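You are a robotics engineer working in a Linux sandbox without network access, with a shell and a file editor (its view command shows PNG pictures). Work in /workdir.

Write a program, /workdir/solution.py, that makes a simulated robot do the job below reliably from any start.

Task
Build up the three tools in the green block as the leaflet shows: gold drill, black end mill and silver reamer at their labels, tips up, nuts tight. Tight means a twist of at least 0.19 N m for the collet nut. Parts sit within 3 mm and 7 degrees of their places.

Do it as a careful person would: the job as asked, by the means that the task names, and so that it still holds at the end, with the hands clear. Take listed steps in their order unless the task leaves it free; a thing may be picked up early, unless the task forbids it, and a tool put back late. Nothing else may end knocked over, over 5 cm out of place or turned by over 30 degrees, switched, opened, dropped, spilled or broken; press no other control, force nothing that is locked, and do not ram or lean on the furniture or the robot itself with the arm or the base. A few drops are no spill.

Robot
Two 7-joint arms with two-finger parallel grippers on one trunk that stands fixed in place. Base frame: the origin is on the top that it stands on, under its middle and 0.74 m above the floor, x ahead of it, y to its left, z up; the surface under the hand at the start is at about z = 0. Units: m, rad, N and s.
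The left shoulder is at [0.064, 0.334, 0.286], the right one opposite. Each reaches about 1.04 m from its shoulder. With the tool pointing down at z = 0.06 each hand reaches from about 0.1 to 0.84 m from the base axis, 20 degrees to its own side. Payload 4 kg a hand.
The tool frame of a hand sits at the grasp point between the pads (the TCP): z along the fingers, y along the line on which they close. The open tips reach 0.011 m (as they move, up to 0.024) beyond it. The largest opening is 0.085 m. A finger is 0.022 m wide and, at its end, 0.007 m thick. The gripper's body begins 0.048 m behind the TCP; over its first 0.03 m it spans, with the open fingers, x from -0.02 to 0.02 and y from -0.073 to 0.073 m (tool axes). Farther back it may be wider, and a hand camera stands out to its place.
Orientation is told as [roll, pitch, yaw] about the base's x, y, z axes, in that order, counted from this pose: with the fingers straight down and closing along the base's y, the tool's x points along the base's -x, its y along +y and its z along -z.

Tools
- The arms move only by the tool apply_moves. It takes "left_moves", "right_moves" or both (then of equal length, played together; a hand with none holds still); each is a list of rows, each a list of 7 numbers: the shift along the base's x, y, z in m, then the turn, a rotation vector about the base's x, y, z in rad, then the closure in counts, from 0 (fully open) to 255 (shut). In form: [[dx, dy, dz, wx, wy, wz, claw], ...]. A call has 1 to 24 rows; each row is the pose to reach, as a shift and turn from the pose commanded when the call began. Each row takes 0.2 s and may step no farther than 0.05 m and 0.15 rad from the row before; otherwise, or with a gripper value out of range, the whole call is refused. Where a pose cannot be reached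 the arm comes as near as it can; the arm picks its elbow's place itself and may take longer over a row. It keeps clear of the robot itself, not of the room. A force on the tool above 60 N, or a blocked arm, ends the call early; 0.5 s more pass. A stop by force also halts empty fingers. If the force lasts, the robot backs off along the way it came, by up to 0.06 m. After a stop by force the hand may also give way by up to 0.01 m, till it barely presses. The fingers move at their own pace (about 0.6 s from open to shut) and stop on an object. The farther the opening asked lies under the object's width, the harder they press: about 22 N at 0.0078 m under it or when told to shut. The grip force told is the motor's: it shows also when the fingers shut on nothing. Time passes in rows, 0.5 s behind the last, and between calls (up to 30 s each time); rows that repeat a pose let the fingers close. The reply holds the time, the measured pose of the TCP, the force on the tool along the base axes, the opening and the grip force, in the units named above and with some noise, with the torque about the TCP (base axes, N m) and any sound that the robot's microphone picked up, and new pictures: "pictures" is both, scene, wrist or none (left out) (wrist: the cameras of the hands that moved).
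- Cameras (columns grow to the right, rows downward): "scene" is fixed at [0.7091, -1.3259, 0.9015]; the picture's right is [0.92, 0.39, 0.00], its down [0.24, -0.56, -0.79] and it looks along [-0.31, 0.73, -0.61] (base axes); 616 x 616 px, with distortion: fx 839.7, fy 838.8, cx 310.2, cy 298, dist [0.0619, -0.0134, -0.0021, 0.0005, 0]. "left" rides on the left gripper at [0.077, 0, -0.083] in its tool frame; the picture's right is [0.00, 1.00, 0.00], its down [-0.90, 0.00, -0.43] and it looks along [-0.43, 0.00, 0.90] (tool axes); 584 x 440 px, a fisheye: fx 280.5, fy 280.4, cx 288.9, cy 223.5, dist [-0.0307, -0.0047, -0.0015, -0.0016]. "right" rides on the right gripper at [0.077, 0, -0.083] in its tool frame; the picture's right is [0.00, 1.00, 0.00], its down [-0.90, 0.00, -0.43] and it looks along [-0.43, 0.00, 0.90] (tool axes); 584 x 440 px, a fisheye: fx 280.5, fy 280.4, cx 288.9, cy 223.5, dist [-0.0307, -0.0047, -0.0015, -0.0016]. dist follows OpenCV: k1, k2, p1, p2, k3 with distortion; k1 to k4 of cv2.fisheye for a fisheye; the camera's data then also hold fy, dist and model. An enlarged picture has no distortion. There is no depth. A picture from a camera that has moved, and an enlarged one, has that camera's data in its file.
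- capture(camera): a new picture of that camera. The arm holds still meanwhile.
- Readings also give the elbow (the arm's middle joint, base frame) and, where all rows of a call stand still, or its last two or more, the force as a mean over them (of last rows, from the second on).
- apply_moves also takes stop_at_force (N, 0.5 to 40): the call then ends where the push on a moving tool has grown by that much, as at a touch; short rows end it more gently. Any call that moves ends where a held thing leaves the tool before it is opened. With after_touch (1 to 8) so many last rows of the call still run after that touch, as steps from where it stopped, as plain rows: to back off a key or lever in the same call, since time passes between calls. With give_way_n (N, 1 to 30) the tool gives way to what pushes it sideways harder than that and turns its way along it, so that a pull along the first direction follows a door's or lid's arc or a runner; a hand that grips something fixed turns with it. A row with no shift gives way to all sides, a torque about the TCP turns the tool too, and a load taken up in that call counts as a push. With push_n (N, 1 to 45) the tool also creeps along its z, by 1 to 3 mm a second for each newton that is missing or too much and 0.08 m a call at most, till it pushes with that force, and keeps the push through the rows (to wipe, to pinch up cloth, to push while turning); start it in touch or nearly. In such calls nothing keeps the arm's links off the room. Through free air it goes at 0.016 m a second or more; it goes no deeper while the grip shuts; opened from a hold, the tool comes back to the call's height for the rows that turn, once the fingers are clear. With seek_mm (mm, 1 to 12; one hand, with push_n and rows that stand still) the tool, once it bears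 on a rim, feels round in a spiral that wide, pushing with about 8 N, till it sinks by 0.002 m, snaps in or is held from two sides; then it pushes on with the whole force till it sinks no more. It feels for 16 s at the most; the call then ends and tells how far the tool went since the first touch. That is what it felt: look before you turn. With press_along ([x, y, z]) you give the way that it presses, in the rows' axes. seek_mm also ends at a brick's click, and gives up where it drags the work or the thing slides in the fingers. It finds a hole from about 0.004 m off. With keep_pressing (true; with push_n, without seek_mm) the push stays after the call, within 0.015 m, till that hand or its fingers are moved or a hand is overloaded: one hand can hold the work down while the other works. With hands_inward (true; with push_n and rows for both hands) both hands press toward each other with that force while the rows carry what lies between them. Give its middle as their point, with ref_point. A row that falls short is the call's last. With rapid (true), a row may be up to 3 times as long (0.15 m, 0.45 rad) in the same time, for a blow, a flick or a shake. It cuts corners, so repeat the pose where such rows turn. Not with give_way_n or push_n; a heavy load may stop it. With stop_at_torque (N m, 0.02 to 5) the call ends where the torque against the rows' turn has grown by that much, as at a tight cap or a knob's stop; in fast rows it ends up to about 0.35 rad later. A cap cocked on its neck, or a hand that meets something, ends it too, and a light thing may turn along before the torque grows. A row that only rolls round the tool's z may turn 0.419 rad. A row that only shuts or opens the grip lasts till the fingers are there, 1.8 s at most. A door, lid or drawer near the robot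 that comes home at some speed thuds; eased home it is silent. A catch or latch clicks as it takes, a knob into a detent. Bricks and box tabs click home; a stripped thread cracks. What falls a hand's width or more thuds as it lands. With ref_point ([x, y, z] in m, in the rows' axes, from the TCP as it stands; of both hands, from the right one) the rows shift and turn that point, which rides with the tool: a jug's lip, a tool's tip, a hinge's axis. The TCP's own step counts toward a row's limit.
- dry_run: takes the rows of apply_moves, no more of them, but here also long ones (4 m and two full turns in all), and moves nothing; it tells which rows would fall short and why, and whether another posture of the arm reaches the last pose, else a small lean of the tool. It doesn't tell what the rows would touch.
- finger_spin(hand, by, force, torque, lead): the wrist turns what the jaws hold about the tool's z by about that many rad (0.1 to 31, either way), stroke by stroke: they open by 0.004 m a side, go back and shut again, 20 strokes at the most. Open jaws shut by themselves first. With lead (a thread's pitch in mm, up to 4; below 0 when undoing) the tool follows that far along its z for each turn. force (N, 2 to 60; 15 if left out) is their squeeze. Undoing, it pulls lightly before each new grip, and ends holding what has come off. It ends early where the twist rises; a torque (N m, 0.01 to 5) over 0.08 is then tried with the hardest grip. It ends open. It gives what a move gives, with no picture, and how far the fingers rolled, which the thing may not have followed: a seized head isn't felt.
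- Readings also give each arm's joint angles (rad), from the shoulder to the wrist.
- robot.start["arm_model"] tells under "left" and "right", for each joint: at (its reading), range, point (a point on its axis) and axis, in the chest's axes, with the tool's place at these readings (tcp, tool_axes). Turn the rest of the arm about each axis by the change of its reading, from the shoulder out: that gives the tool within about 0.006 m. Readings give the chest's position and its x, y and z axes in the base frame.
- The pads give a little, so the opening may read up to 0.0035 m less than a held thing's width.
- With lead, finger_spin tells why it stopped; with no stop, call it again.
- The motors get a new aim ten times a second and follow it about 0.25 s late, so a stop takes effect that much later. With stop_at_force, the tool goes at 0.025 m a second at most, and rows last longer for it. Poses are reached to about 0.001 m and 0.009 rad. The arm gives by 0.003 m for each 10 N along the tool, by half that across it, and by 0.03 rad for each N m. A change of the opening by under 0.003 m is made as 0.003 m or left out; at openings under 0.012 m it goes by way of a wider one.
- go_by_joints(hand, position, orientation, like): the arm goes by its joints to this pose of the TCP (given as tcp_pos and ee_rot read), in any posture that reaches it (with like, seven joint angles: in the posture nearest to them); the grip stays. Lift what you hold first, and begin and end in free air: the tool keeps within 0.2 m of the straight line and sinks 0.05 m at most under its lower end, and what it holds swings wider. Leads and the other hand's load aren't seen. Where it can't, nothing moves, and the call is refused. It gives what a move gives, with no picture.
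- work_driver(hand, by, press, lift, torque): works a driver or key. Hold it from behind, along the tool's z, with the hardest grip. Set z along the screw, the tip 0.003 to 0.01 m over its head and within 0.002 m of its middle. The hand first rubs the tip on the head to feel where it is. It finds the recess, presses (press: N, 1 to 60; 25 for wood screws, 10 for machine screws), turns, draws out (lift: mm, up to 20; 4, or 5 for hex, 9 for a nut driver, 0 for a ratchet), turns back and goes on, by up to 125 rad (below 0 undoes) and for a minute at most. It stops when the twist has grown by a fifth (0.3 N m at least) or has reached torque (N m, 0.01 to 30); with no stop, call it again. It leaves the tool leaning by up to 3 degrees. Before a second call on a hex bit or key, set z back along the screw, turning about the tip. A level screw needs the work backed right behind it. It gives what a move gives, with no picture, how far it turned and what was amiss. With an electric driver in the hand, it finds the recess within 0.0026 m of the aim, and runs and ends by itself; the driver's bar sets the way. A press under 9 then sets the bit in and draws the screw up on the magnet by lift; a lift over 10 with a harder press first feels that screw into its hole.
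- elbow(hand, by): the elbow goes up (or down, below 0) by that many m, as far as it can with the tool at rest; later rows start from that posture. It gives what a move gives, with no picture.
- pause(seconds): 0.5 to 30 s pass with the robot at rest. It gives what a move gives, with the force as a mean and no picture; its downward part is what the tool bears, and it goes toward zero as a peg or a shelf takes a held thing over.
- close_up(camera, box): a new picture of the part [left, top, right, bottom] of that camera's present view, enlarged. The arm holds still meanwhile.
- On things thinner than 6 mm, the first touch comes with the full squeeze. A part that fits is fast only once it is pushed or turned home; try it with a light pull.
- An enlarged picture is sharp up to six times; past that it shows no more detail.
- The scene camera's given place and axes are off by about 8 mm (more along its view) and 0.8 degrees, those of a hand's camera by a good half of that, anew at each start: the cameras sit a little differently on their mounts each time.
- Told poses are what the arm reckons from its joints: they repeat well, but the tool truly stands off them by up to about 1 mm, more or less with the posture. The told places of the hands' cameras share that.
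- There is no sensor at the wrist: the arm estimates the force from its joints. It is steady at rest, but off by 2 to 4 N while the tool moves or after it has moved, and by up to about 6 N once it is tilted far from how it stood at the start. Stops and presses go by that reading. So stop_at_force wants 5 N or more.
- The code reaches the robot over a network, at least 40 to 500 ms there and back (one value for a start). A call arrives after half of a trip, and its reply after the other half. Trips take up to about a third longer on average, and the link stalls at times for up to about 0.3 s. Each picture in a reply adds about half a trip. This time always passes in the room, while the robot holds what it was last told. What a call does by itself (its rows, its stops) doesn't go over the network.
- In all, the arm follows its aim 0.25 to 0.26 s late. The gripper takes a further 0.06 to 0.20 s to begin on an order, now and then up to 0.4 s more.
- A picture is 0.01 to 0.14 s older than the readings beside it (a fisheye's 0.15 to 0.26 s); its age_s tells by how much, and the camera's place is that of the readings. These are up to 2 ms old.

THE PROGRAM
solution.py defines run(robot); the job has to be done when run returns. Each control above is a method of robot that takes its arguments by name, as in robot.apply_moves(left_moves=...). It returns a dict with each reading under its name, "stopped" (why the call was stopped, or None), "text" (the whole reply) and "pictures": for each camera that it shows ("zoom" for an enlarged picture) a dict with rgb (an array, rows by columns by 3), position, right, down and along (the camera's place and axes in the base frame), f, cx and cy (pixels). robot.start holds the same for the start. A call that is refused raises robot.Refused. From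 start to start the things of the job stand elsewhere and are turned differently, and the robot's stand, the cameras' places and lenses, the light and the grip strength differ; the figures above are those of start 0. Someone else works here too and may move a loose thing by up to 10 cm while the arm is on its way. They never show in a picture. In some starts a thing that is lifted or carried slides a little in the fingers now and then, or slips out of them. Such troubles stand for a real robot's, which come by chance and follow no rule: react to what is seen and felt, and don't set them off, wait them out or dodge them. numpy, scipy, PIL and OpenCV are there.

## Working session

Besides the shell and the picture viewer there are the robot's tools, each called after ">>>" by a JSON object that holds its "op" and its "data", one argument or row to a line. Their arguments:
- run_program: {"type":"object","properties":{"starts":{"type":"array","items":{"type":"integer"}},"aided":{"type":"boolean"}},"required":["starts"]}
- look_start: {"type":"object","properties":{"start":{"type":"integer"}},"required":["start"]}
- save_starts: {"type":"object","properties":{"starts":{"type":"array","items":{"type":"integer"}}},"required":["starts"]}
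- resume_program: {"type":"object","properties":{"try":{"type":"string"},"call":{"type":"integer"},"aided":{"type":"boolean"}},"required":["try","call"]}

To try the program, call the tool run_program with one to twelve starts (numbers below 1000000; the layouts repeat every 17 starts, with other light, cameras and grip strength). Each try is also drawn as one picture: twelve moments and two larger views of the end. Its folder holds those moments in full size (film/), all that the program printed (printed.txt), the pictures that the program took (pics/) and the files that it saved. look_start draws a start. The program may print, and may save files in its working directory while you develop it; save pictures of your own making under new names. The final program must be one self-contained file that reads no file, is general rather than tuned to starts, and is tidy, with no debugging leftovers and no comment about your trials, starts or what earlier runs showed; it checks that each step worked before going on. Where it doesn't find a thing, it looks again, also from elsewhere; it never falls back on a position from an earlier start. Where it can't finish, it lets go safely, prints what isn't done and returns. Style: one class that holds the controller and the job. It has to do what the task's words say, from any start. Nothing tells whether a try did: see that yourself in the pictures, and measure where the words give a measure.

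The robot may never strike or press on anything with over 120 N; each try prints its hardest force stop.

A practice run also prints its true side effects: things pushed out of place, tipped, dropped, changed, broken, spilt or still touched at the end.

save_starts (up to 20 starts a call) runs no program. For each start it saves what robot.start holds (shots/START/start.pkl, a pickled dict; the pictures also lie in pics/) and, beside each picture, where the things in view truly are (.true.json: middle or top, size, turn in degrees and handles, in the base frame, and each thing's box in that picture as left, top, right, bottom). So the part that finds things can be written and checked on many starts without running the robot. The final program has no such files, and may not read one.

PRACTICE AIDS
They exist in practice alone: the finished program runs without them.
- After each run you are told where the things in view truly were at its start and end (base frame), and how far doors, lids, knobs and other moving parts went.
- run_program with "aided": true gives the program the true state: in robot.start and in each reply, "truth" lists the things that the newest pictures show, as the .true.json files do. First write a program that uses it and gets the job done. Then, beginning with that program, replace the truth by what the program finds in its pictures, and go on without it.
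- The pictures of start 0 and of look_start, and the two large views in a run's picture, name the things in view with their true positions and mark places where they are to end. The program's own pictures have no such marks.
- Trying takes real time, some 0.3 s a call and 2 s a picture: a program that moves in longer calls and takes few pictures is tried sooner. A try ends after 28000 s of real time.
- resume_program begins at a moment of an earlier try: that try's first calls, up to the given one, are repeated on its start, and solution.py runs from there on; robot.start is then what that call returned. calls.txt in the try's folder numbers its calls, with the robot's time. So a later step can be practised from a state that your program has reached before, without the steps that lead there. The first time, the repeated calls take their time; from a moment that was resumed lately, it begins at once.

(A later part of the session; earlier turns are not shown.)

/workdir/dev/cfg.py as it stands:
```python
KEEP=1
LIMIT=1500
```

```bash
cd /workdir/dev && ls; ls ..; cat ../build.sh; cat parts/a_head.py parts/b_geom.py
```

```text
__pycache__
cal.pkl
cfg.py
common.py
ed.py
fix.pkl
lay.py
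lg.sh
lib.py
m1.py
m2.py
m3.py
m4.py
meas.py
mock.py
o1.txt
o2.txt
p1.py
p10.py
p11.py
p12.py
p13.py
p14.py
p2.py
p3.py
p4.py
p5.py
p6.py
p7.py
p8.py
p9.py
parts
plan.py
q.py
q2.py
q3.py
q4.py
q5.py
q6.py
st.py
t_motion.py
t_post.py
v1.py
x0.npy
build.sh
dev
mont.py
pics
runs
shots
show.sh
solution.py
start0
#!/bin/bash
cd /workdir
if [ "$1" = final ]; then cat dev/parts/[a-e]_*.py > solution.py; else cat dev/parts/[a-e]_*.py dev/parts/z_dev.py > solution.py; fi
python3 -c "import ast;ast.parse(open('solution.py').read())" && wc -l solution.py
"""Builds up a drill, an end mill and a reamer in the green block: chucks, then collets, then cutters, then nuts.

The hand camera surveys the bench and is calibrated on the block's sockets. Parts are found by fitting their
outlines to the pictures. Each part is looked at before it is taken, in the hand, and once it is in its place.
"""
from collections import Counter
from copy import copy
from functools import lru_cache, partial
from itertools import cycle, islice, permutations
from types import SimpleNamespace

import cv2
import numpy as np
from PIL import Image, ImageDraw, ImageFont
from scipy.optimize import least_squares
from scipy.spatial.transform import Rotation

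UP = np.array([0.0, 0.0, 1.0])

# The robot. A pose is [x, y, z, roll, pitch, yaw], as the robot tells it.
FINGERS_DOWN = np.diag([-1.0, 1.0, -1.0])
SHOULDERS = {"left": np.array([0.06, 0.33, 0.286]), "right": np.array([0.06, -0.33, 0.286])}
UPPER_ARM, FOREARM, WRIST_TO_TCP = 0.421, 0.3145, 0.3095
JOINT_RANGES = np.array([[-2.8, -1.0, 0.5, -1.9, 0.15, -2.85], [2.8, 2.0, 2.51, 1.9, 1.92, 2.85]])
JOINT_SWEEPS = np.array([0.5, 0.5, 0.4, 0.25, 0.35, 0.1])  # about how far each radian moves the hand
FULL_OPENING, METRES_PER_COUNT = 0.0853, 0.000336
PALM_DEPTH = 0.048
CAMERA_PLACE = np.array([0.077, 0.0, -0.083])
CLEAR_SIGHT = np.array([-0.259, 0.0, 0.966])  # from the camera, past the finger tips
TRAVEL_HEIGHT = 0.115  # above every part that stands on the bench
PLAY = 0.011  # by how much the fingers open wider than a part
SLIDE = 0.013  # by how much a part may sink between the pads
MOST_LEAN = 1.25  # of a hand that takes or places a part
HEADINGS = np.radians(np.arange(0, 360, 10))

# The fixtures. The block's x runs along its row of sockets, with the labels on the side of -y.
BLOCK, PLATE = (0.268, 0.072, 0.063), (0.29, 0.122, 0.008)
PARTS_STAND, CHUCK_STAND = (0.176, 0.204, 0.024), (0.076, 0.23, 0.056)
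LEAFLET = (0.42, 0.138, 0.265)
SOCKET_PITCH, SOCKET_RADIUS, KEY_HEIGHT = 0.095, 0.0172, 0.008
LABEL_HEIGHT = 0.040
LABELS = {"drill": "T0 TWIST DRILL", "mill": "T0 END MILL", "reamer": "T0 REAMER"}
CUTTER_HOLE = 0.018
THREAD_PITCH, THREAD_LENGTH, TIGHT = 0.0015, 0.006, 0.19

# Where the survey looks from: x and y in the block's frame, x away from the arm, and the turn of the wrist.
STATIONS = [(0.42, 0.02, -110), (0.25, -0.12, -130), (0.1, 0.08, -50), (0.02, -0.02, 20), (-0.12, 0.08, 70),
            (-0.28, -0.06, 110), (-0.33, 0.1, 40)]

# The parts, all round.
#   profile: (height, radius) from the foot up and over the top face
#   rests:   (tilt, height of the middle) of the ways it can rest on a flat top
#   grips:   the height on it that the pads take when it stands, and when it lies
#   depths:  how far behind the finger tips that height may lie
#   seat:    the height of its foot when it is in place; rim: the top of what it is set into
KINDS = {
    "chuck": SimpleNamespace(
        profile=[(0, 0.009), (0.048, 0.0159), (0.048, 0.023), (0.064, 0.023), (0.064, 0.015), (0.084, 0.015),
                 (0.084, 0.016), (0.098, 0.016), (0.098, 0.0125)],
        rests=[(0, 0.049), (1.274, 0.0218), (1.571, 0.023)], grips=(0.091, 0.056), depths=(0.02, 0.015, 0.011, 0.006),
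        seat=0.014, rim=0.061),
    "collet": SimpleNamespace(
        profile=[(0, 0.009), (0.027, 0.0125), (0.0305, 0.0125), (0.0305, 0.0087), (0.035, 0.0087), (0.035, 0.0055)],
        rests=[(0, 0.0175), (1.44, 0.0111)], grips=(0.0285, 0.0285), depths=(0.008, 0.005, 0.002),
        seat=0.088, rim=0.112),
    "nut": SimpleNamespace(
        profile=[(0, 0.0165), (0, 0.021), (0.022, 0.021), (0.022, 0.0098)],
        rests=[(0, 0.011), (1.571, 0.021), (3.141, 0.011)], grips=(0.014, 0.011), depths=(0.011, 0.007, 0.003, 0),
        seat=0.108, rim=0.078),
    **{name: SimpleNamespace(
        profile=[(0, 0.005), (length, 0.005)],
        rests=[(0, length / 2 - CUTTER_HOLE), (1.571, 0.005)], grips=(0.056, 0.056),
        depths=(0.01, 0.0035, -0.0015, -0.004, -0.006), seat=0.088, rim=0.123)
       for name, length in (("drill", 0.076), ("mill", 0.070), ("reamer", 0.080))},
}


# ---------------------------------------------------------------- geometry

def unit(v):
    return v / (np.linalg.norm(v, axis=-1, keepdims=True) + 1e-12)


def wrap(angle, period=2 * np.pi):
    return (angle + period / 2) % period - period / 2


def grid(*values):
    """Every combination of the values, one to a row."""
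    return np.stack(np.meshgrid(*values, indexing="ij"), -1).reshape(-1, len(values))


def about_z(angle):
    return Rotation.from_rotvec(np.multiply.outer(angle, UP)).as_matrix()


def about_y(angle):
    return Rotation.from_rotvec(np.multiply.outer(angle, [0, 1, 0])).as_matrix()


def frame_along(axis, towards=(0.6, 0.8, 1e-3)):
    """Axes, as columns, with z along the axis and x as near to the other direction as can be."""
    y = unit(np.cross(axis, towards) + 1e-9)
    return np.stack([np.cross(y, axis), y, np.broadcast_to(axis, y.shape)], -1)


def on_bench(place, points):
    """Takes points from the frame of a fixture that stands at [x, y, yaw] into the base frame."""
    return np.asarray(points) @ about_z(place[2]).T + place * [1, 1, 0]


def tool_axes(poses):
    return Rotation.from_euler("xyz", np.asarray(poses)[..., 3:]).as_matrix() @ FINGERS_DOWN


def poses_holding(point, target, angles):
    """Poses with these [roll, pitch, yaw] that bring a point of the tool frame onto the target."""
    poses = np.concatenate([np.zeros_like(angles), angles], -1)
    poses[..., :3] = target - (tool_axes(poses) @ np.asarray(point)[..., None])[..., 0]
    return poses


def raised(poses, height):
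    """Poses that are so much higher, by the way that runs along the pads."""
    across = tool_axes(poses)[..., 1]
    way = (UP - across * across[..., 2:]) / (1 - across[..., 2:] ** 2)
    return poses + np.asarray(height)[..., None] * np.concatenate([way, 0 * way], -1)


def tip_reach(opening):
    """How far the finger tips stand beyond the TCP: the fingers swing on links."""
    return np.sqrt(0.0572 ** 2 - (opening / 2 - 0.005) ** 2) - 0.033


def hand_spheres(opening):
    """Rows of [x, y, z, radius] in the tool frame that fill the gripper, its camera and the wrist."""
    y, z = opening / 2, tip_reach(opening)
    finger = [(x, y + dy, z - 0.001, 0.001) for x in (-0.010, 0.010) for dy in (0.001, 0.006)]
    finger += [(x, y + 0.004, z - dz, 0.0045) for x in (-0.007, 0, 0.007) for dz in (0.0045, 0.013)]
    finger += [(x, y + 0.007, z - dz, 0.008) for x in (-0.004, 0.004) for dz in (0.023, 0.034)]
    knuckle = np.array([(0, y + 0.014, z - 0.051, 0.018), (0, 0.046 + 0.3 * y, -0.075, 0.019)])
    finger = np.vstack([finger, knuckle, knuckle.mean(0)])
    body = [(0, -0.016, -0.076, 0.028), (0, 0.016, -0.076, 0.028), (-0.038, 0, -0.1, 0.022),
            (0.081, 0, -0.099, 0.022), (0.052, 0, -0.11, 0.02), (0, 0, -0.11, 0.041), (0, 0, -0.14, 0.043)]
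    body += [(0.055, side, -0.151, 0.025) for side in (-0.027, 0, 0.027)]
    body += [(0, 0, -back, 0.048) for back in (0.175, 0.21, 0.245, 0.28, 0.315)]
    return np.vstack([finger, finger * [1, -1, 1, 1], body])


def sphere_centres(spheres, poses):
    return poses[..., None, :3] + spheres[:, :3] @ np.swapaxes(tool_axes(poses), -1, -2)


def lowest(spheres, poses):
    return (sphere_centres(spheres, poses)[..., 2] - spheres[:, 3]).min(-1)


def box(centre, axes, size):
    """Distance function of a box whose edges lie along the columns of axes."""
    def distance(points):
        beyond = np.abs((points - centre) @ axes) - np.asarray(size) / 2
        return np.linalg.norm(np.maximum(beyond, 0), axis=-1) + np.minimum(beyond.max(-1), 0)
    return distance


def slab(place, size):
    """Distance function of a box that stands on the bench at [x, y, yaw]."""
    return box(on_bench(place, size[2] / 2 * UP), about_z(place[2]), size)


def slope(place, width):
    """Distance function of the leaning leaflet, with its front edge at [x, y, yaw], and of what is behind it."""
    face = np.array(LEAFLET) * [0, 1, 1]
    axes = frame_along(unit(face), (1, 0, 0))
    return box(on_bench(place, face / 2 + 0.1 * axes[:, 1]), about_z(place[2]) @ axes,
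               [width, 0.21, np.linalg.norm(face) + 0.01])


def cylinder(start, end, radius):
    """Distance function of a cylinder with flat ends."""
    start, end = np.asarray(start, float), np.asarray(end, float)

    def distance(points):
        offset = points - (start + end) / 2
        along = offset @ unit(end - start)
        out = np.sqrt(np.maximum((offset ** 2).sum(-1) - along ** 2, 0)) - radius
        past = np.abs(along) - np.linalg.norm(end - start) / 2
        return np.hypot(np.maximum(out, 0), np.maximum(past, 0)) + np.minimum(np.maximum(out, past), 0)
    return distance


def joints_of(shoulder, poses):
    """The arm with its elbow up and its third joint at 0: the other six angles, as the left arm counts them."""
    axes = tool_axes(poses)
    x, y, z = np.moveaxis(poses[..., :3] - WRIST_TO_TCP * axes[..., 2] - shoulder, -1, 0)
    bend = np.arccos(np.clip((x * x + y * y + z * z - UPPER_ARM ** 2 - FOREARM ** 2) / (2 * UPPER_ARM * FOREARM), -1, 1))
    lean = np.arctan2(np.hypot(x, y), z) - np.arctan2(FOREARM * np.sin(bend), UPPER_ARM + FOREARM * np.cos(bend))
    bearing = np.arctan2(y, x)
    hand = np.swapaxes(about_z(bearing) @ about_y(lean + bend), -1, -2) @ axes
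    return np.stack([-bearing, lean, bend, np.arctan2(hand[..., 1, 2], hand[..., 0, 2]),
                     np.arccos(hand[..., 2, 2].clip(-1, 1)), np.arctan2(-hand[..., 2, 1], hand[..., 2, 0])], -1)


def poses_of(shoulder, joints):
    """The poses of the tool for such angles, and the places of the elbow."""
    upper_arm = about_z(-joints[..., 0]) @ about_y(joints[..., 1])
    forearm = upper_arm @ about_y(joints[..., 2])
    axes = forearm @ about_z(joints[..., 3]) @ about_y(joints[..., 4]) @ about_z(joints[..., 5] + np.pi)
    elbows = shoulder + UPPER_ARM * upper_arm[..., 2]
    places = elbows + FOREARM * forearm[..., 2] + WRIST_TO_TCP * axes[..., 2]
    return np.concatenate([places, Rotation.from_matrix(axes @ FINGERS_DOWN).as_euler("xyz")], -1), elbows


def room_of(joints):
    """How far the joints are from the ends of their working range, in about the metres that this is worth."""
    return (np.minimum(joints - JOINT_RANGES[0], JOINT_RANGES[1] - joints) * [0.3, 0.3, 0.3, 0.1, 0.1, 0.1]).min(-1)
```

```bash
cd /workdir/dev && cat parts/d_find.py parts/z_dev.py
```

```text
# ---------------------------------------------------------------- parts

def length_of(kind):
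    return KINDS[kind].profile[-1][0]


def width_of(part):
    """The width between the pads that hold it."""
    return 2 * np.interp(part.grip, *np.transpose(KINDS[part.kind].profile))


def make_part(kind, foot, axis=UP, hidden=0.0):
    """A round thing; hidden is the length of it that stands in a hole."""
    part = SimpleNamespace(kind=kind, foot=np.array(foot, float), axis=np.array(axis, float), hidden=hidden, score=0.0)
    part.grip = KINDS[kind].grips[is_lying(part)]
    return part


def moved(part, turn, shift):
    part = copy(part)
    part.foot, part.axis = turn @ part.foot + shift, turn @ part.axis
    return part


def middle_of(part):
    return part.foot + part.axis * length_of(part.kind) / 2


def grip_of(part):
    return part.foot + part.axis * part.grip


def is_lying(part):
    return bool(part.axis[2] < 0.9)


def shape_of(part):
    """Distance functions of the cylinders that a part is made of."""
    profile = KINDS[part.kind].profile
    return [cylinder(part.foot + low * part.axis, part.foot + high * part.axis, max(lower, upper))
            for (low, lower), (high, upper) in zip(profile, profile[1:]) if high > low]


def spheres_of(part):
    """Rows of [x, y, z, radius] that cover a part's surface."""
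    ring = about_z(np.radians(np.arange(0, 360, 60)))[:, :, 0] @ frame_along(part.axis).T
    points = [part.foot + height * part.axis + (radius - 0.003) * ring for height, radius in KINDS[part.kind].profile]
    points = np.vstack([*points, np.linspace(part.foot, grip_of(part), 5)])
    return np.c_[points, np.full(len(points), 0.005)]


def best_views(scores, count):
    """The mean over the best few views, so that a view that is blocked does no harm."""
    return np.sort(scores, axis=0)[-count:].mean(0)


def refine(part, views, shift, turn=(), blurs=(0.003, 0.001), weight=0.0):
    """Fits a part to the views. The rows of shift (m) and of turn (rad, about its middle) tell which ways,
    and about how far, it may be off; weight holds it back where the pictures tell little."""
    shift, turn = np.reshape(shift, (-1, 3)), np.reshape(turn, (-1, 3))
    middle, half = middle_of(part), length_of(part.kind) / 2

    def placed(offsets):
        axes = Rotation.from_rotvec(offsets[:, len(shift):] @ turn).apply(part.axis)
        return middle + offsets[:, :len(shift)] @ shift - half * axes, axes

    def match(offsets, blur):
        scores = [outline_match(part.kind, *placed(offsets), view, blur, part.hidden) for view in views]
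        return best_views(scores, 3) - weight * np.log1p(offsets ** 2).sum(1)

    offset = np.zeros(len(shift) + len(turn))
    for step, blur in enumerate(blurs):
        offset = offset + maximise(lambda more: match(offset + more, blur), np.full(len(offset), 0.3 ** step),
                                   2 + len(offset), 40 * len(offset))
    feet, axes = placed(offset[None])
    fitted = copy(part)
    fitted.foot, fitted.axis = feet[0], axes[0]
    fitted.score = match(offset[None], blurs[-1])[0] + weight * np.log1p(offset ** 2).sum()
    return fitted


def scan(kind, rest, spots, views, keep):
    """The best few separate places, over the spots, for a thing that rests in this way."""
    tilt, height = rest
    hidden = 0.0 if tilt else round(max(length_of(kind) / 2 - height, 0), 3)
    turns = np.radians(np.arange(0, 360, 15)) if 0 < tilt < 3 else [0.0]
    axes = np.repeat(about_z(turns) @ [np.sin(tilt), 0, np.cos(tilt)], len(spots), 0)
    middles = np.tile(spots, (len(turns), 1)) + height * UP
    feet = middles - axes * length_of(kind) / 2
    scores = np.zeros((len(views), len(feet)), np.float32)
    for row, view in zip(scores, views):
        shown = np.flatnonzero(read_pixels(view.seen, project(view, middles)) > 0)
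        for first in range(0, len(shown), 4000):
            chunk = shown[first:first + 4000]
            row[chunk] = outline_match(kind, feet[chunk], axes[chunk], view, 0.004, hidden, 24)
    scores, found = best_views(scores, 3), []
    while len(found) < keep and scores.max(initial=0) > 0.05:
        best = scores.argmax()
        part = make_part(kind, feet[best], axes[best], hidden)
        found.append(refine(part, views, 0.002 * np.eye(3)[:2], [0.1 * UP] * bool(tilt), (0.002,)))
        scores[(np.linalg.norm(middles - middles[best], axis=1) < 0.012) & (axes @ axes[best] > 0)] = 0
    return found


def settle(part, views):
    """Fits a part closely to the views. It is left as it rests, unless it lies and there is more than one view:
    then it may also lean on something."""
    part = refine(part, views, 0.001 * np.eye(3)[:2], [0.03 * UP] * is_lying(part), (0.002, 0.001))
    if is_lying(part) and len(views) > 1:
        leaning = refine(part, views, 0.003 * np.eye(3), 0.12 * frame_along(part.axis).T[:2], (0.005, 0.002, 0.001))
        if leaning.score > part.score + 0.05:
            return leaning
    return part


def colour_of(cutter, view):
    """How much a cutter looks like the gold drill, the black end mill and the silver reamer."""
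    across = unit(np.cross(cutter.axis, view.eye - cutter.foot))
    heights, sides = grid(np.linspace(0.022, 0.068, 24), [-1, 1]).T
    points = cutter.foot + np.outer(heights, cutter.axis)
    body, beside = (np.median(read_pixels(view.rgb, project(view, points + np.outer(sides * out, across))), 0) + 5
                    for out in (0.002, 0.012))
    return {"drill": 2 * np.log(body[0] / body[2]), "mill": np.log(beside.sum() / body.sum()), "reamer": 0.0}


# ================================================================ DEV ONLY
import pickle, time, resource, glob, os
np.set_printoptions(precision=4, suppress=True, linewidth=200)
CFG = {}
exec(open('/workdir/dev/cfg.py').read(), CFG)
NAME = {'collet chuck': 'chuck', 'collet': 'collet', 'collet nut': 'nut', 'twist drill': 'drill', 'end mill': 'mill', 'reamer': 'reamer'}
LOG = open('log.txt', 'w')
_print = print
class Spy:
    def __init__(s, robot): s.r = robot; s.start = robot.start; s.Refused = robot.Refused; s.n = s.m = 0; s.aided = 'truth' in robot.start; s.t = robot.start.get('time', 0); s.truth = []; s.t0 = time.time(); s.np = 0
    def __getattr__(s, name):
        def f(**k):
            s.n += 1
            if s.t > CFG.get('LIMIT', 1600) or s.n > CFG.get('CALLS', 1e9): raise KeyboardInterrupt('dev limit')
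            try: r = getattr(s.r, name)(**k)
            except s.Refused as e: log('REFUSED', name, str(e)[:60], *[np.round(k[a], 2) for a in ('position', 'orientation', 'like') if a in k]); raise
            s.t = r.get('time', s.t); s.m += 1
            if r.get('pictures'): s.truth = r.get('truth') or []; s.np += 1
            if name == 'dry_run':
                if 'every row' not in r['text']: log('  dry:', r['text'][:400].replace('\n', '|'))
            elif name not in ('capture', 'close_up'):
                odd = [l for l in r['text'].split('\n') if not l.startswith(('time', 'left_', 'right_', 'chest', 'left joints allow', 'right joints allow'))]
                h = 'left' if 'left_moves' in k or k.get('hand') == 'left' else 'right'
                o = {a: b for a, b in k.items() if not a.endswith('moves') and a not in ('hand', 'position', 'orientation', 'like')}
                if 'like' in k: o = f"off {1e3 * np.linalg.norm(np.subtract(k['position'], r[h + '_tcp_pos'])):.1f} dq {np.abs(np.subtract(k['like'], r[h + '_joint angles'])).max():.2f}"
                log('   ', name[:5], len(k.get(h + '_moves', [])), o or '', np.array(r[h + '_tcp_pos']), np.array(r[h + '_ee_rot']), 'F', np.array(r[h + '_ft_force']), 'Tz', r[h + '_torque'][2], 'w', r[h + '_gripper_width'], r[h + '_gripper_force'], 'q', np.round(r[h + '_joint angles'], 2), '|'.join(odd)[:400])
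            return r
        return f
def log(*a):
    _print(f'[{SPY.n} {SPY.t:.0f}s {time.time() - SPY.t0:.0f}r]', *a, file=LOG, flush=True)
def print(*a):
    log('PRINT', *a); _print(f'[{SPY.n} {SPY.t:.0f}s]', *a)
def err(p):
    T = [t for t in SPY.truth if t['name'] in NAME and (NAME[t['name']] == p.kind or p.kind in LABELS and NAME[t['name']] in LABELS)]
    s = f'{p.kind} mid {middle_of(p)} tilt {np.degrees(np.arccos(np.clip(p.axis[2], -1, 1))):.1f} score {p.score:.2f}'
    if T:
        t = min(T, key=lambda t: np.linalg.norm(middle_of(p) - t['centre']))
        s += f" ERR {np.round(1e3 * (middle_of(p) - t['centre']), 1)} true tilt {t['tilt']}"
        s += f" yaw {t['yaw']}"
    return s
def shot(v, parts, tag):
    im = v.rgb.copy()
    for p in parts:
        sight = unit(v.eye - p.foot - p.axis * length_of(p.kind) * .7); st = int(round(np.degrees(np.arccos(sight @ p.axis)) / 4))
        X = contours(p.kind, p.hidden, 64)[st][0] @ frame_along(p.axis, sight).T + p.foot
        for k, u in enumerate(project(v, X)): cv2.circle(im, (int(u[0] * 16), int(u[1] * 16)), 20, (255, 0, 0) if k < 64 else (0, 255, 255), -1, cv2.LINE_AA, 4)
    cv2.putText(im, f'{SPY.n} {tag} ' + ' '.join(f'{p.score:.2f}' for p in parts[:1]), (5, 30), 0, 1, (255, 255, 0), 2)
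    Image.fromarray(im).save(f'o_{SPY.n:04d}_{tag}.jpg', quality=85)
_settle = settle
def settle(p, views):
    r = _settle(p, views); LAST.append(r); return r
LAST = []
class Dev(ToolBuilder):
    def close_up(J, *a):
        J.view = super().close_up(*a); return J.view
    def view_of(J, P):
        v = super().view_of(P)
        if CFG.get('KEEP'):
            pickle.dump(dict(P, rgb=cv2.imencode('.png', P['rgb'])[1], pose=J.pose(), width=J.reading('gripper_width'), mount=J.mount, truth=SPY.truth, held=J.held and {k: x for k, x in vars(J.held).items() if k != 'view'}), open(f'v_{SPY.n:04d}.pkl', 'wb'))
        return v
    def set_fixtures(J, *a):
        J.places = a; log('fixtures', J.block, J.mount, a); super().set_fixtures(*a)
    def read_labels(J):
        r = super().read_labels(); log('labels', [(s.x, s.cutter) for s in J.sockets], len(r)); return r
    def inspect(J, kinds, point, reach):
        n, c = len(J.loose), SPY.n; LAST.clear(); super().inspect(kinds, point, reach)
        if SPY.n > c:
            best = sorted(LAST, key=lambda p: -p.score)
            log('inspect', kinds[:2], point, '->', err(J.loose[-1]) if len(J.loose) > n else 'NOTHING', [(p.kind, round(float(p.score), 2)) for p in best[:3]])
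            shot(J.view, J.loose[n:] or best[:1], 'insp' if len(J.loose) > n else 'none')
    def take_stock(J):
        super().take_stock(); log('stock', [(p.kind, p.foot.round(3)) for p in J.loose], 'MB', resource.getrusage(0).ru_maxrss // 1024)
    def take(J, part, socket=None):
        log('take', err(part), 'socket', socket and socket.x); r = super().take(part, socket)
        if r: log('taken', J.taken_from, 'held', J.held.foot, J.held.axis)
        if r and 'DROP' in CFG: CFG['DROP'](J, globals())
        return r
    def follow(J, path, **o):
        if o.get('stop_at_force') == 9 and LAST and not getattr(J, 'turning', 0): log('hover', err(LAST[-1])); shot(J.view, LAST[-1:], 'hover')
        return super().follow(path, **o)
    def come_round(J, *a):
        J.turning = 1
        try: r = super().come_round(*a)
        finally: J.turning = 0
        log('stroke', len(r), r[0], r[-1, 5]); return r
    def lower(J, goal):
        if J.held and SPY.aided:
            p = moved(J.held, tool_axes(J.pose()), J.pose()[:3]); v = J.close_up(middle_of(p), .07); log('dead', err(p)); shot(v, [p], 'held')
        r = super().lower(goal)
        if J.held: log('lowered', moved(J.held, tool_axes(J.pose()), J.pose()[:3]).foot, r)
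        return r
    def sighting(J, name, socket, heights):
        p, V = super().sighting(name, socket, heights); log('sight', err(p), 'foot', p.foot[2].round(4), 'axis off', (1e3 * (J.axis_of(socket) - on_bench(J.block, [socket.x, 0, 0]))).round(1), 'views', [np.arccos(unit(v.eye - middle_of(p))[2]).round(2) for v in V])
        for k, v in enumerate(V): shot(v, [p], f'sight{k}')
        return p, V
    def next_step(J):
        step = super().next_step()
        if J.block is not None and hasattr(J, 'places') and not J.held:
            strip = lambda p: p and dict(vars(p))
            pickle.dump(dict(block=J.block, mount=J.mount, places=J.places, hand=J.hand, told=J.camera.told, cam={k: x for k, x in vars(J.camera).items() if k in ('focal', 'centre', 'fisheye')}, opening=J.opening, readings={k: x for k, x in J.readings.items() if k != 'pictures'},
                             loose=[strip(p) for p in J.loose], sockets=[dict(vars(s), stack=[strip(p) for p in s.stack]) for s in J.sockets], known=J.stock_known, lost=strip(J.lost), unseated=strip(J.unseated)), open(f'state_{SPY.m:04d}.pkl', 'wb'))
        if step: log('=====', SPY.m, getattr(step, 'func', step).__name__, [(x.x, J.due(x)) for x in getattr(step, 'args', ())])
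        if step and 'UNTIL' in CFG and CFG['UNTIL'](J): return None
        return step
    def choose_hand(J):
        if not CFG.get('STATE'): super().choose_hand(); return log('hand', J.hand, J.block)
        S = pickle.load(open(CFG['STATE'], 'rb')); SPY.n = SPY.m = int(CFG['STATE'][-8:-4])
        J.readings = {**S['readings'], **J.readings}; J.block, J.mount, J.hand, J.opening = S['block'], S['mount'], S['hand'], S['opening']; J.shoulder = SHOULDERS[J.hand]
        def part(p):
            if p: p = SimpleNamespace(**p); p.grip = getattr(p, 'grip', KINDS[p.kind].grips[is_lying(p)]); return p
        J.loose = [part(p) for p in S['loose']]; J.sockets = [SimpleNamespace(**dict(s, stack=[part(p) for p in s['stack']])) for s in S['sockets']]; J.stock_known = S.get('known', True); J.lost = part(S.get('lost')); J.unseated = part(S.get('unseated'))
        J.camera = SimpleNamespace(told=S['told'], seen=np.ones((440, 584)), **S['cam']); set_mount(J.camera, J.mount); J.set_fixtures(*S['places'])
        if 'HOOK' in CFG: CFG['HOOK'](J, globals())
def run(robot):
    global SPY
    SPY = Spy(robot)
    try: Dev(SPY).run()
    except BaseException:
        import traceback; log(traceback.format_exc()); print('CRASH', traceback.format_exc()[-300:])
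    print('real', round(time.time() - SPY.t0), 'pics', SPY.np, 'MB', resource.getrusage(0).ru_maxrss // 1024)
```

```bash
cd /workdir/dev && cat parts/c_vision.py
```

```text
# ---------------------------------------------------------------- pictures

def make_view(picture, mount=np.zeros(6), hand=()):
    """A picture with its camera. What the spheres in hand cover is marked as unseen."""
    left, _, right = np.linalg.svd([picture["right"], picture["down"], picture["along"]])
    view = SimpleNamespace(rgb=picture["rgb"], told=(np.array(picture["position"]), left @ right), edges={},
                           focal=np.array([picture["f"], picture.get("fy", picture["f"])]),
                           centre=np.array([picture["cx"], picture["cy"]]),
                           fisheye=picture["dist"] if picture.get("model") == "fisheye" else None)
    set_mount(view, mount)
    view.seen = np.ones(view.rgb.shape[:2], np.float32)
    if view.fisheye is not None:
        rows, columns = np.indices(view.seen.shape)
        view.seen[np.hypot(columns - view.centre[0], rows - view.centre[1]) > view.focal[0]] = 0
    for *centre, radius in hand:
        if (centre - view.eye) @ view.axes[2] > 1.5 * radius:
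            ring = about_z(np.linspace(0, 2 * np.pi, 12))[:, 0] @ frame_along(unit(centre - view.eye)).T
            cv2.fillConvexPoly(view.seen, project(view, centre + (radius + 0.002) * ring).astype(np.int32), 0)
    return view


def set_mount(view, mount):
    """Corrects the told place of a camera by a shift and a turn in its own axes."""
    eye, axes = view.told
    view.eye, view.axes = eye + mount[:3] @ axes, Rotation.from_rotvec(mount[3:]).as_matrix() @ axes


def project(view, points):
    local = (points - view.eye.astype(points.dtype)) @ view.axes.T.astype(points.dtype)
    if view.fisheye is None:
        scale = 1 / np.maximum(local[..., 2], 1e-3)
    else:
        off_axis = np.hypot(local[..., 0], local[..., 1]) + 1e-9
        angle = np.minimum(np.arctan2(off_axis, local[..., 2]), 1.4)
        scale = angle * np.polyval(np.array([*view.fisheye[::-1], 1], points.dtype), angle * angle) / off_axis
    return local[..., :2] * scale[..., None] * view.focal.astype(points.dtype) + view.centre.astype(points.dtype)


def read_pixels(image, pixels):
    flat = pixels.reshape(-1, 2).astype(np.float32)
    padded = np.pad(flat, ((0, -len(flat) % 1024), (0, 0))).reshape(-1, 1024, 2)
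    values = cv2.remap(image, padded, None, cv2.INTER_LINEAR)
    return values.reshape(-1, *image.shape[2:])[:len(flat)].reshape(pixels.shape[:-1] + image.shape[2:])


def agreement(views, images, points):
    """The mean of the views' images at these points in space, over the views that see them."""
    total = count = 0
    for view, image in zip(views, images):
        pixels = project(view, points)
        seen = read_pixels(view.seen, pixels)
        total, count = total + seen * read_pixels(image, pixels), count + seen
    return total / np.maximum(count, 1)


def carving(views, images, points):
    """Like agreement, but over the three views that give least, so that what is only in line with a thing fades."""
    values = [np.where(read_pixels(view.seen, pixels) > 0.99, read_pixels(image, pixels), np.nan)
              for view, image in zip(views, images) for pixels in [project(view, points)]]
    return np.nansum(np.sort(values, axis=0)[:3], axis=0) / 3


def colour_lead(view, channel):
    """From 0 to 1: how clearly one of red, green and blue leads the other two."""
    rgb = cv2.GaussianBlur(view.rgb.astype(np.float32), (0, 0), 0.7)
    lead = (rgb[..., channel] - np.delete(rgb, channel, -1).max(-1)) / (rgb[..., channel] + 10)
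    return np.clip(lead / 0.25, 0, 1)


def paleness(view):
    """The logarithm of the picture's whiteness, without its thin dark print."""
    return 2 * np.log(cv2.morphologyEx(view.rgb.min(-1), cv2.MORPH_CLOSE, np.ones((7, 7))) + np.float32(20))


def edge_field(view, blur):
    """Sharp edges as vectors of twice their angle, about 1 long whatever their contrast; blur is in radians."""
    if blur not in view.edges:
        focal = view.focal[0]
        sharp = max(0.7, 0.0006 * focal)
        image = cv2.GaussianBlur(np.log(view.rgb.astype(np.float32) + 20), (0, 0), sharp)
        image -= cv2.GaussianBlur(image, (0, 0), 4 * sharp)
        dx, dy = (cv2.Sobel(image, cv2.CV_32F, i, 1 - i, scale=sharp / 8) for i in (1, 0))
        field = np.stack([(dx * dx - dy * dy).mean(-1), 2 * (dx * dy).mean(-1)], -1)
        strength = (dx * dx + dy * dy).mean(-1)
        reach = 2 * int(2 * sharp) + 1
        field *= (view.seen / (cv2.dilate(strength, np.ones((reach, reach))) + 0.011 ** 2))[..., None]
        view.edges[blur] = cv2.GaussianBlur(field, (0, 0), blur * focal) * np.float32(np.hypot(1, blur * focal / sharp))
    return view.edges[blur]


def clutter(view):
    """How thickly the edges lie, as they do round a small part."""
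    return cv2.GaussianBlur(np.linalg.norm(edge_field(view, 0.002), axis=-1), (0, 0), 0.02 * view.focal[0])


def in_sight(kind, points, sight):
    """Which points, in a thing's own frame, its body leaves open to view from this direction."""
    rays = points + np.multiply.outer(np.geomspace(0.001, 0.08, 24), np.broadcast_to(sight, points.shape))
    wall = np.interp(rays[..., 2], *np.transpose(KINDS[kind].profile), left=0, right=0)
    return ~(np.hypot(rays[..., 0], rays[..., 1]) < wall - 0.0003).any(0)


@lru_cache(maxsize=None)
def contours(kind, hidden, count):
    """The edges that show on a thing whose lowest part is hidden, as pairs of neighbouring points: so many across
    it, then as many along it. One set for every 4 degrees between its axis and the camera, which is towards +x."""
    profile = np.array(KINDS[kind].profile)
    rings = np.abs(np.diff(np.arctan2(*np.diff(profile, axis=0).T), prepend=np.inf, append=np.inf)) > 0.3
    rings[-1] = kind not in LABELS  # a fluted tip shows none
    points, tangents = [], []
    for height, radius in [*profile[rings], *[(hidden, np.interp(hidden, *profile.T))] * bool(hidden)]:
        ring = about_z(np.arange(0, 2 * np.pi, 0.0005 / radius))
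        points.append(ring[:, :, 0] * radius + height * UP)
        tangents.append(ring[:, :, 1])
    for low, high in zip(profile, profile[1:]):
        side = np.linspace(low, high, int((high[0] - low[0]) / 0.0005))
        for sign in (-1, 1):
            points.append(np.c_[0 * side[:, 0], sign * side[:, 1], side[:, 0]])
            tangents.append(np.tile(unit(np.array([0, sign * (high[1] - low[1]), high[0] - low[0]])), (len(side), 1)))
    points, tangents = np.vstack(points), np.vstack(tangents)
    table = []
    for angle in np.radians(np.arange(0, 181, 4)):
        sight = np.array([np.sin(angle), 0, np.cos(angle)])
        extent = np.linalg.norm(np.cross(tangents, sight), axis=1)
        shown = extent * in_sight(kind, points, sight) * (points[:, 2] >= hidden)
        crosswise = np.abs(tangents[:, 1]) > 0.7 * extent
        lengths = [np.cumsum(shown * group + 1e-9) for group in (crosswise, ~crosswise)]
        chosen = np.hstack([np.searchsorted(run, (np.arange(count) + 0.5) / count * run[-1]) for run in lengths])
        table.append([points[chosen], points[chosen] + 0.0005 * tangents[chosen]])
    return np.array(table, np.float32)


def edge_match(view, points, onward, blur):
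    """How well the picture's edges run from each point towards its onward neighbour, from -1 to 1."""
    pixels = project(view, points)
    run = project(view, onward) - pixels
    x, y = run[..., 0], run[..., 1]
    field = read_pixels(edge_field(view, blur), pixels)
    return (field[..., 0] * (y * y - x * x) - field[..., 1] * 2 * x * y) / (x * x + y * y + 1e-9)


def outline_match(kind, feet, axes, view, blur, hidden=0.0, count=64):
    """How well a thing's outline lies on the picture's edges, for each of many places and directions."""
    sight = unit(view.eye - feet - axes * length_of(kind) * 0.7)
    steps = np.rint(np.degrees(np.arccos(np.clip((sight * axes).sum(-1), -1, 1))) / 4).astype(int)
    frames = frame_along(axes, sight).transpose(0, 2, 1).astype(np.float32)
    points = contours(kind, hidden, count)[steps] @ frames[:, None] + feet[:, None, None].astype(np.float32)
    across, along = edge_match(view, points[:, 0], points[:, 1], blur).reshape(-1, 2, count).mean(-1).T
    return (across + along) / 2 - 0.3 * np.abs(across - along)


def maximise(score, spread, rounds=6, tries=160):
    """The offset with the best score, by drawing offsets ever closer round the best ones so far."""
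    random = np.random.default_rng(0)
    mean, shape = np.zeros(len(spread)), np.diag(spread)
    for _ in range(rounds):
        drawn = np.vstack([mean, mean + random.standard_normal((tries, len(shape))) @ shape])
        best = drawn[np.argsort(-score(drawn))[:tries // 10]]
        mean = best[:4].mean(0)
        shape = np.linalg.qr(np.vstack([(best - mean) / np.sqrt(len(best)), 0.25 * shape]), mode="r")
    return mean


def find_block(views, level):
    """The block's [x, y, yaw], roughly, from the largest green patch; None if there is none."""
    points = grid(np.arange(-0.2, 0.9, 0.004), np.arange(-0.8, 0.8, 0.004), [BLOCK[2]]).reshape(275, 400, 3)
    green = np.uint8(agreement(views, [colour_lead(view, 1) for view in views], points) > level)
    green = cv2.morphologyEx(cv2.morphologyEx(green, cv2.MORPH_OPEN, np.ones((2, 2))), cv2.MORPH_CLOSE, np.ones((5, 5)))
    count, labels, stats, _ = cv2.connectedComponentsWithStats(green)
    if count < 2 or stats[1:, 4].max() < 300:
        return None
    centre, size, angle = cv2.minAreaRect(np.float32(points[labels == 1 + stats[1:, 4].argmax()][:, :2]))
    yaw = np.radians(angle + 90 * (size[0] < size[1]))
    outward = centre - SHOULDERS["left" if centre[1] > 0 else "right"][:2]
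    return np.array([*centre, yaw + np.pi * (about_z(yaw)[:2, 1] @ outward < 0)])


def sockets_of(block):
    return on_bench(block, [[step * SOCKET_PITCH, 0, BLOCK[2]] for step in (-1, 0, 1)])


def find_socket(view, centre, yaw, reach):
    """The pixel of a socket's middle, from the green round its steel rim, or None."""
    green = colour_lead(view, 1)
    spokes = about_z(yaw + np.radians(np.r_[40:141:5, 220:321:5]))[:, :, 0]

    def green_at(shifts, radius):
        return read_pixels(green, project(view, centre + np.c_[shifts, 0 * shifts[:, 0]][:, None] + radius * spokes))

    def contrast(shifts, band):
        return (green_at(shifts, SOCKET_RADIUS + band) - green_at(shifts, SOCKET_RADIUS - band)).mean(-1)

    if read_pixels(view.seen, project(view, centre + SOCKET_RADIUS * spokes)).mean() < 0.85:
        return None
    shifts = grid(*[np.arange(-reach, reach, 0.0008)] * 2)
    shift = shifts[np.argmax(contrast(shifts, 0.001) + contrast(shifts, 0.003) + contrast(shifts, 0.006))]
    shift = shift + maximise(lambda more: contrast(shift + more, 0.0005), [0.0006] * 2, 4, 60)
    return project(view, centre + [*shift, 0]) if contrast(shift[None], 0.001)[0] > 0.3 else None


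def calibrate(views, block, mount):
    """The block's [x, y, yaw] and the camera's mount that bring the sockets together in all views."""
    values = np.r_[block, mount]

    def misfit(values):
        sockets, errors = sockets_of(values[:3]), []
        for view, index, pixel in sightings:
            set_mount(view, values[3:])
            errors += [*(project(view, sockets[index]) - pixel) / view.focal * 300]
        return np.r_[errors, values[3:6] * 30, values[6:] * 15]

    for reach in (0.018, 0.004):
        sightings = [(view, index, pixel) for view in views for index, socket in enumerate(sockets_of(values[:3]))
                     if (pixel := find_socket(view, socket, values[2], reach)) is not None]
        if len(sightings) < 6:
            raise RuntimeError("the block's sockets can't be made out")
        values = least_squares(misfit, values, loss="cauchy", f_scale=reach * 100, x_scale=0.001).x
        for view in views:
            set_mount(view, values[3:])
    return values[:3], values[3:]


def fit_panel(views, images, middle, across, along, guesses):
    """[x, y, yaw] and contrast of a rectangular face that is bright in the images, starting from the best guess.
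    The face is given by its middle and its two half sides, in the thing's own frame."""
    t = np.linspace(-0.95, 0.95, 10)[:, None]
    sides = [(out, run) for out, run in ((across, along), (along, across)) for out in (out, -np.array(out))]
    border = np.vstack([np.add(middle, out) + t * run for out, run in sides])
    outward = np.vstack([unit(out + 0 * t) for out, _ in sides])

    def contrast(places, band):
        turned = np.stack([border - band * outward, border + band * outward])[:, None] @ about_z(-places[:, 2])
        points, total = (turned + (places * [1, 1, 0])[:, None]).astype(np.float32), 0
        for view, image in zip(views, images):
            pixels = project(view, points)
            inside, outside = read_pixels(image, pixels)
            total = total + np.clip(inside - outside, -0.7, 0.7) * read_pixels(view.seen, pixels).min(0)
        return total.mean(-1) / len(views)

    place = guesses[np.argmax(contrast(guesses, 0.02))]
    for band in (0.012, 0.004):
        place = place + maximise(lambda more: contrast(place + more, band), [band, band, 8 * band], 4)
    return place, contrast(place[None], 0.008)[0]


def read_label(view, block, x):
    """How well each of the labels' words matches the print on the block's side at this x."""
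    heights, alongs = grid(np.linspace(0.012, -0.012, 49), np.linspace(-0.043, 0.043, 173)).T
    points = on_bench(block, np.c_[x + alongs, 0 * alongs - BLOCK[1] / 2, LABEL_HEIGHT + heights])
    grey = cv2.GaussianBlur(view.rgb.mean(-1).astype(np.float32), (0, 0), 1)
    ink = cv2.morphologyEx(read_pixels(grey, project(view, points)).reshape(49, 173), cv2.MORPH_BLACKHAT, np.ones((9, 9)))
    matches = []
    for words in LABELS.values():
        sheet = Image.new("L", (900, 120))
        ImageDraw.Draw(sheet).text((10, 10), words, 255, ImageFont.load_default(70), stroke_width=2)
        sheet = sheet.crop(sheet.getbbox())
        sheet = np.float32(sheet.resize((139, round(139 * sheet.height / sheet.width)), Image.LANCZOS))
        matches.append(cv2.matchTemplate(ink, cv2.GaussianBlur(sheet, (0, 0), 1), cv2.TM_CCOEFF_NORMED).max())
    return np.array(matches)


def best_pairing(scores):
    """For each row, a column of its own, so that the scores add up to the most."""
    return max(permutations(range(len(scores))), key=lambda columns: scores[range(len(scores)), columns].sum())
```

```bash
cd /workdir/dev && ls ../runs | grep 026; grep -n "=====\|PRINT" ../runs/026_start27/log.txt | cut -c1-120 | head -60
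```

```text
026_start11
026_start14
026_start15
026_start21
026_start22
026_start26
026_start27
026_start8
2:[1 0s 3r] ===== 1 take_stock []
73:[86 178s 273r] ===== 78 install [(0.0, 'chuck')]
106:[118 254s 386r] ===== 110 install [(-0.095, 'chuck')]
134:[145 320s 469r] ===== 137 install [(0.095, 'chuck')]
152:[160 366s 539r] ===== 152 install [(0.095, 'chuck')]
170:[175 418s 625r] ===== 167 install [(0.095, 'chuck')]
201:[205 491s 715r] ===== 197 install [(0.0, 'collet')]
221:[225 539s 780r] ===== 217 install [(-0.095, 'collet')]
229:[232 555s 797r] PRINT Once more: the fingers did not get hold of the collet.
232:[234 558s 799r] ===== 226 install [(-0.095, 'collet')]
236:[238 561s 806r] PRINT Once more: the collet is no longer where it was.
239:[240 565s 809r] ===== 232 take_stock []
273:[278 637s 896r] ===== 270 install [(-0.095, 'collet')]
295:[300 680s 953r] ===== 292 install [(0.095, 'collet')]
316:[321 720s 1005r] ===== 313 install [(0.0, 'mill')]
337:[342 761s 1067r] ===== 334 install [(-0.095, 'drill')]
357:[362 799s 1123r] ===== 354 install [(0.095, 'reamer')]
377:[382 835s 1178r] ===== 374 install [(0.0, 'nut')]
399:[403 877s 1246r] ===== 395 tighten [(0.0, None)]
414:[417 914s 1299r] PRINT Once more: row 1 steps farther than a row can; nothing moved.
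417:[419 916s 1302r] ===== 410 tighten [(0.0, None)]
432:[433 947s 1342r] PRINT Once more: row 1 steps farther than a row can; nothing moved.
435:[435 950s 1345r] ===== 425 tighten [(0.0, None)]
485:[485 1055s 1538r] ===== 475 install [(-0.095, 'nut')]
507:[506 1098s 1591r] ===== 496 tighten [(-0.095, None)]
531:[529 1150s 1676r] PRINT Once more: row 1 steps farther than a row can; nothing moved.
534:[531 1153s 1679r] ===== 520 tighten [(-0.095, None)]
576:[573 1246s 1814r] ===== 562 install [(0.095, 'nut')]
595:[591 1286s 1868r] ===== 580 tighten [(0.095, None)]
664:[660 1433s 2122r] PRINT The three tools are built and their nuts are tight.
667:[662 1437s 2125r] PRINT real 2125 pics 116 MB 213
```

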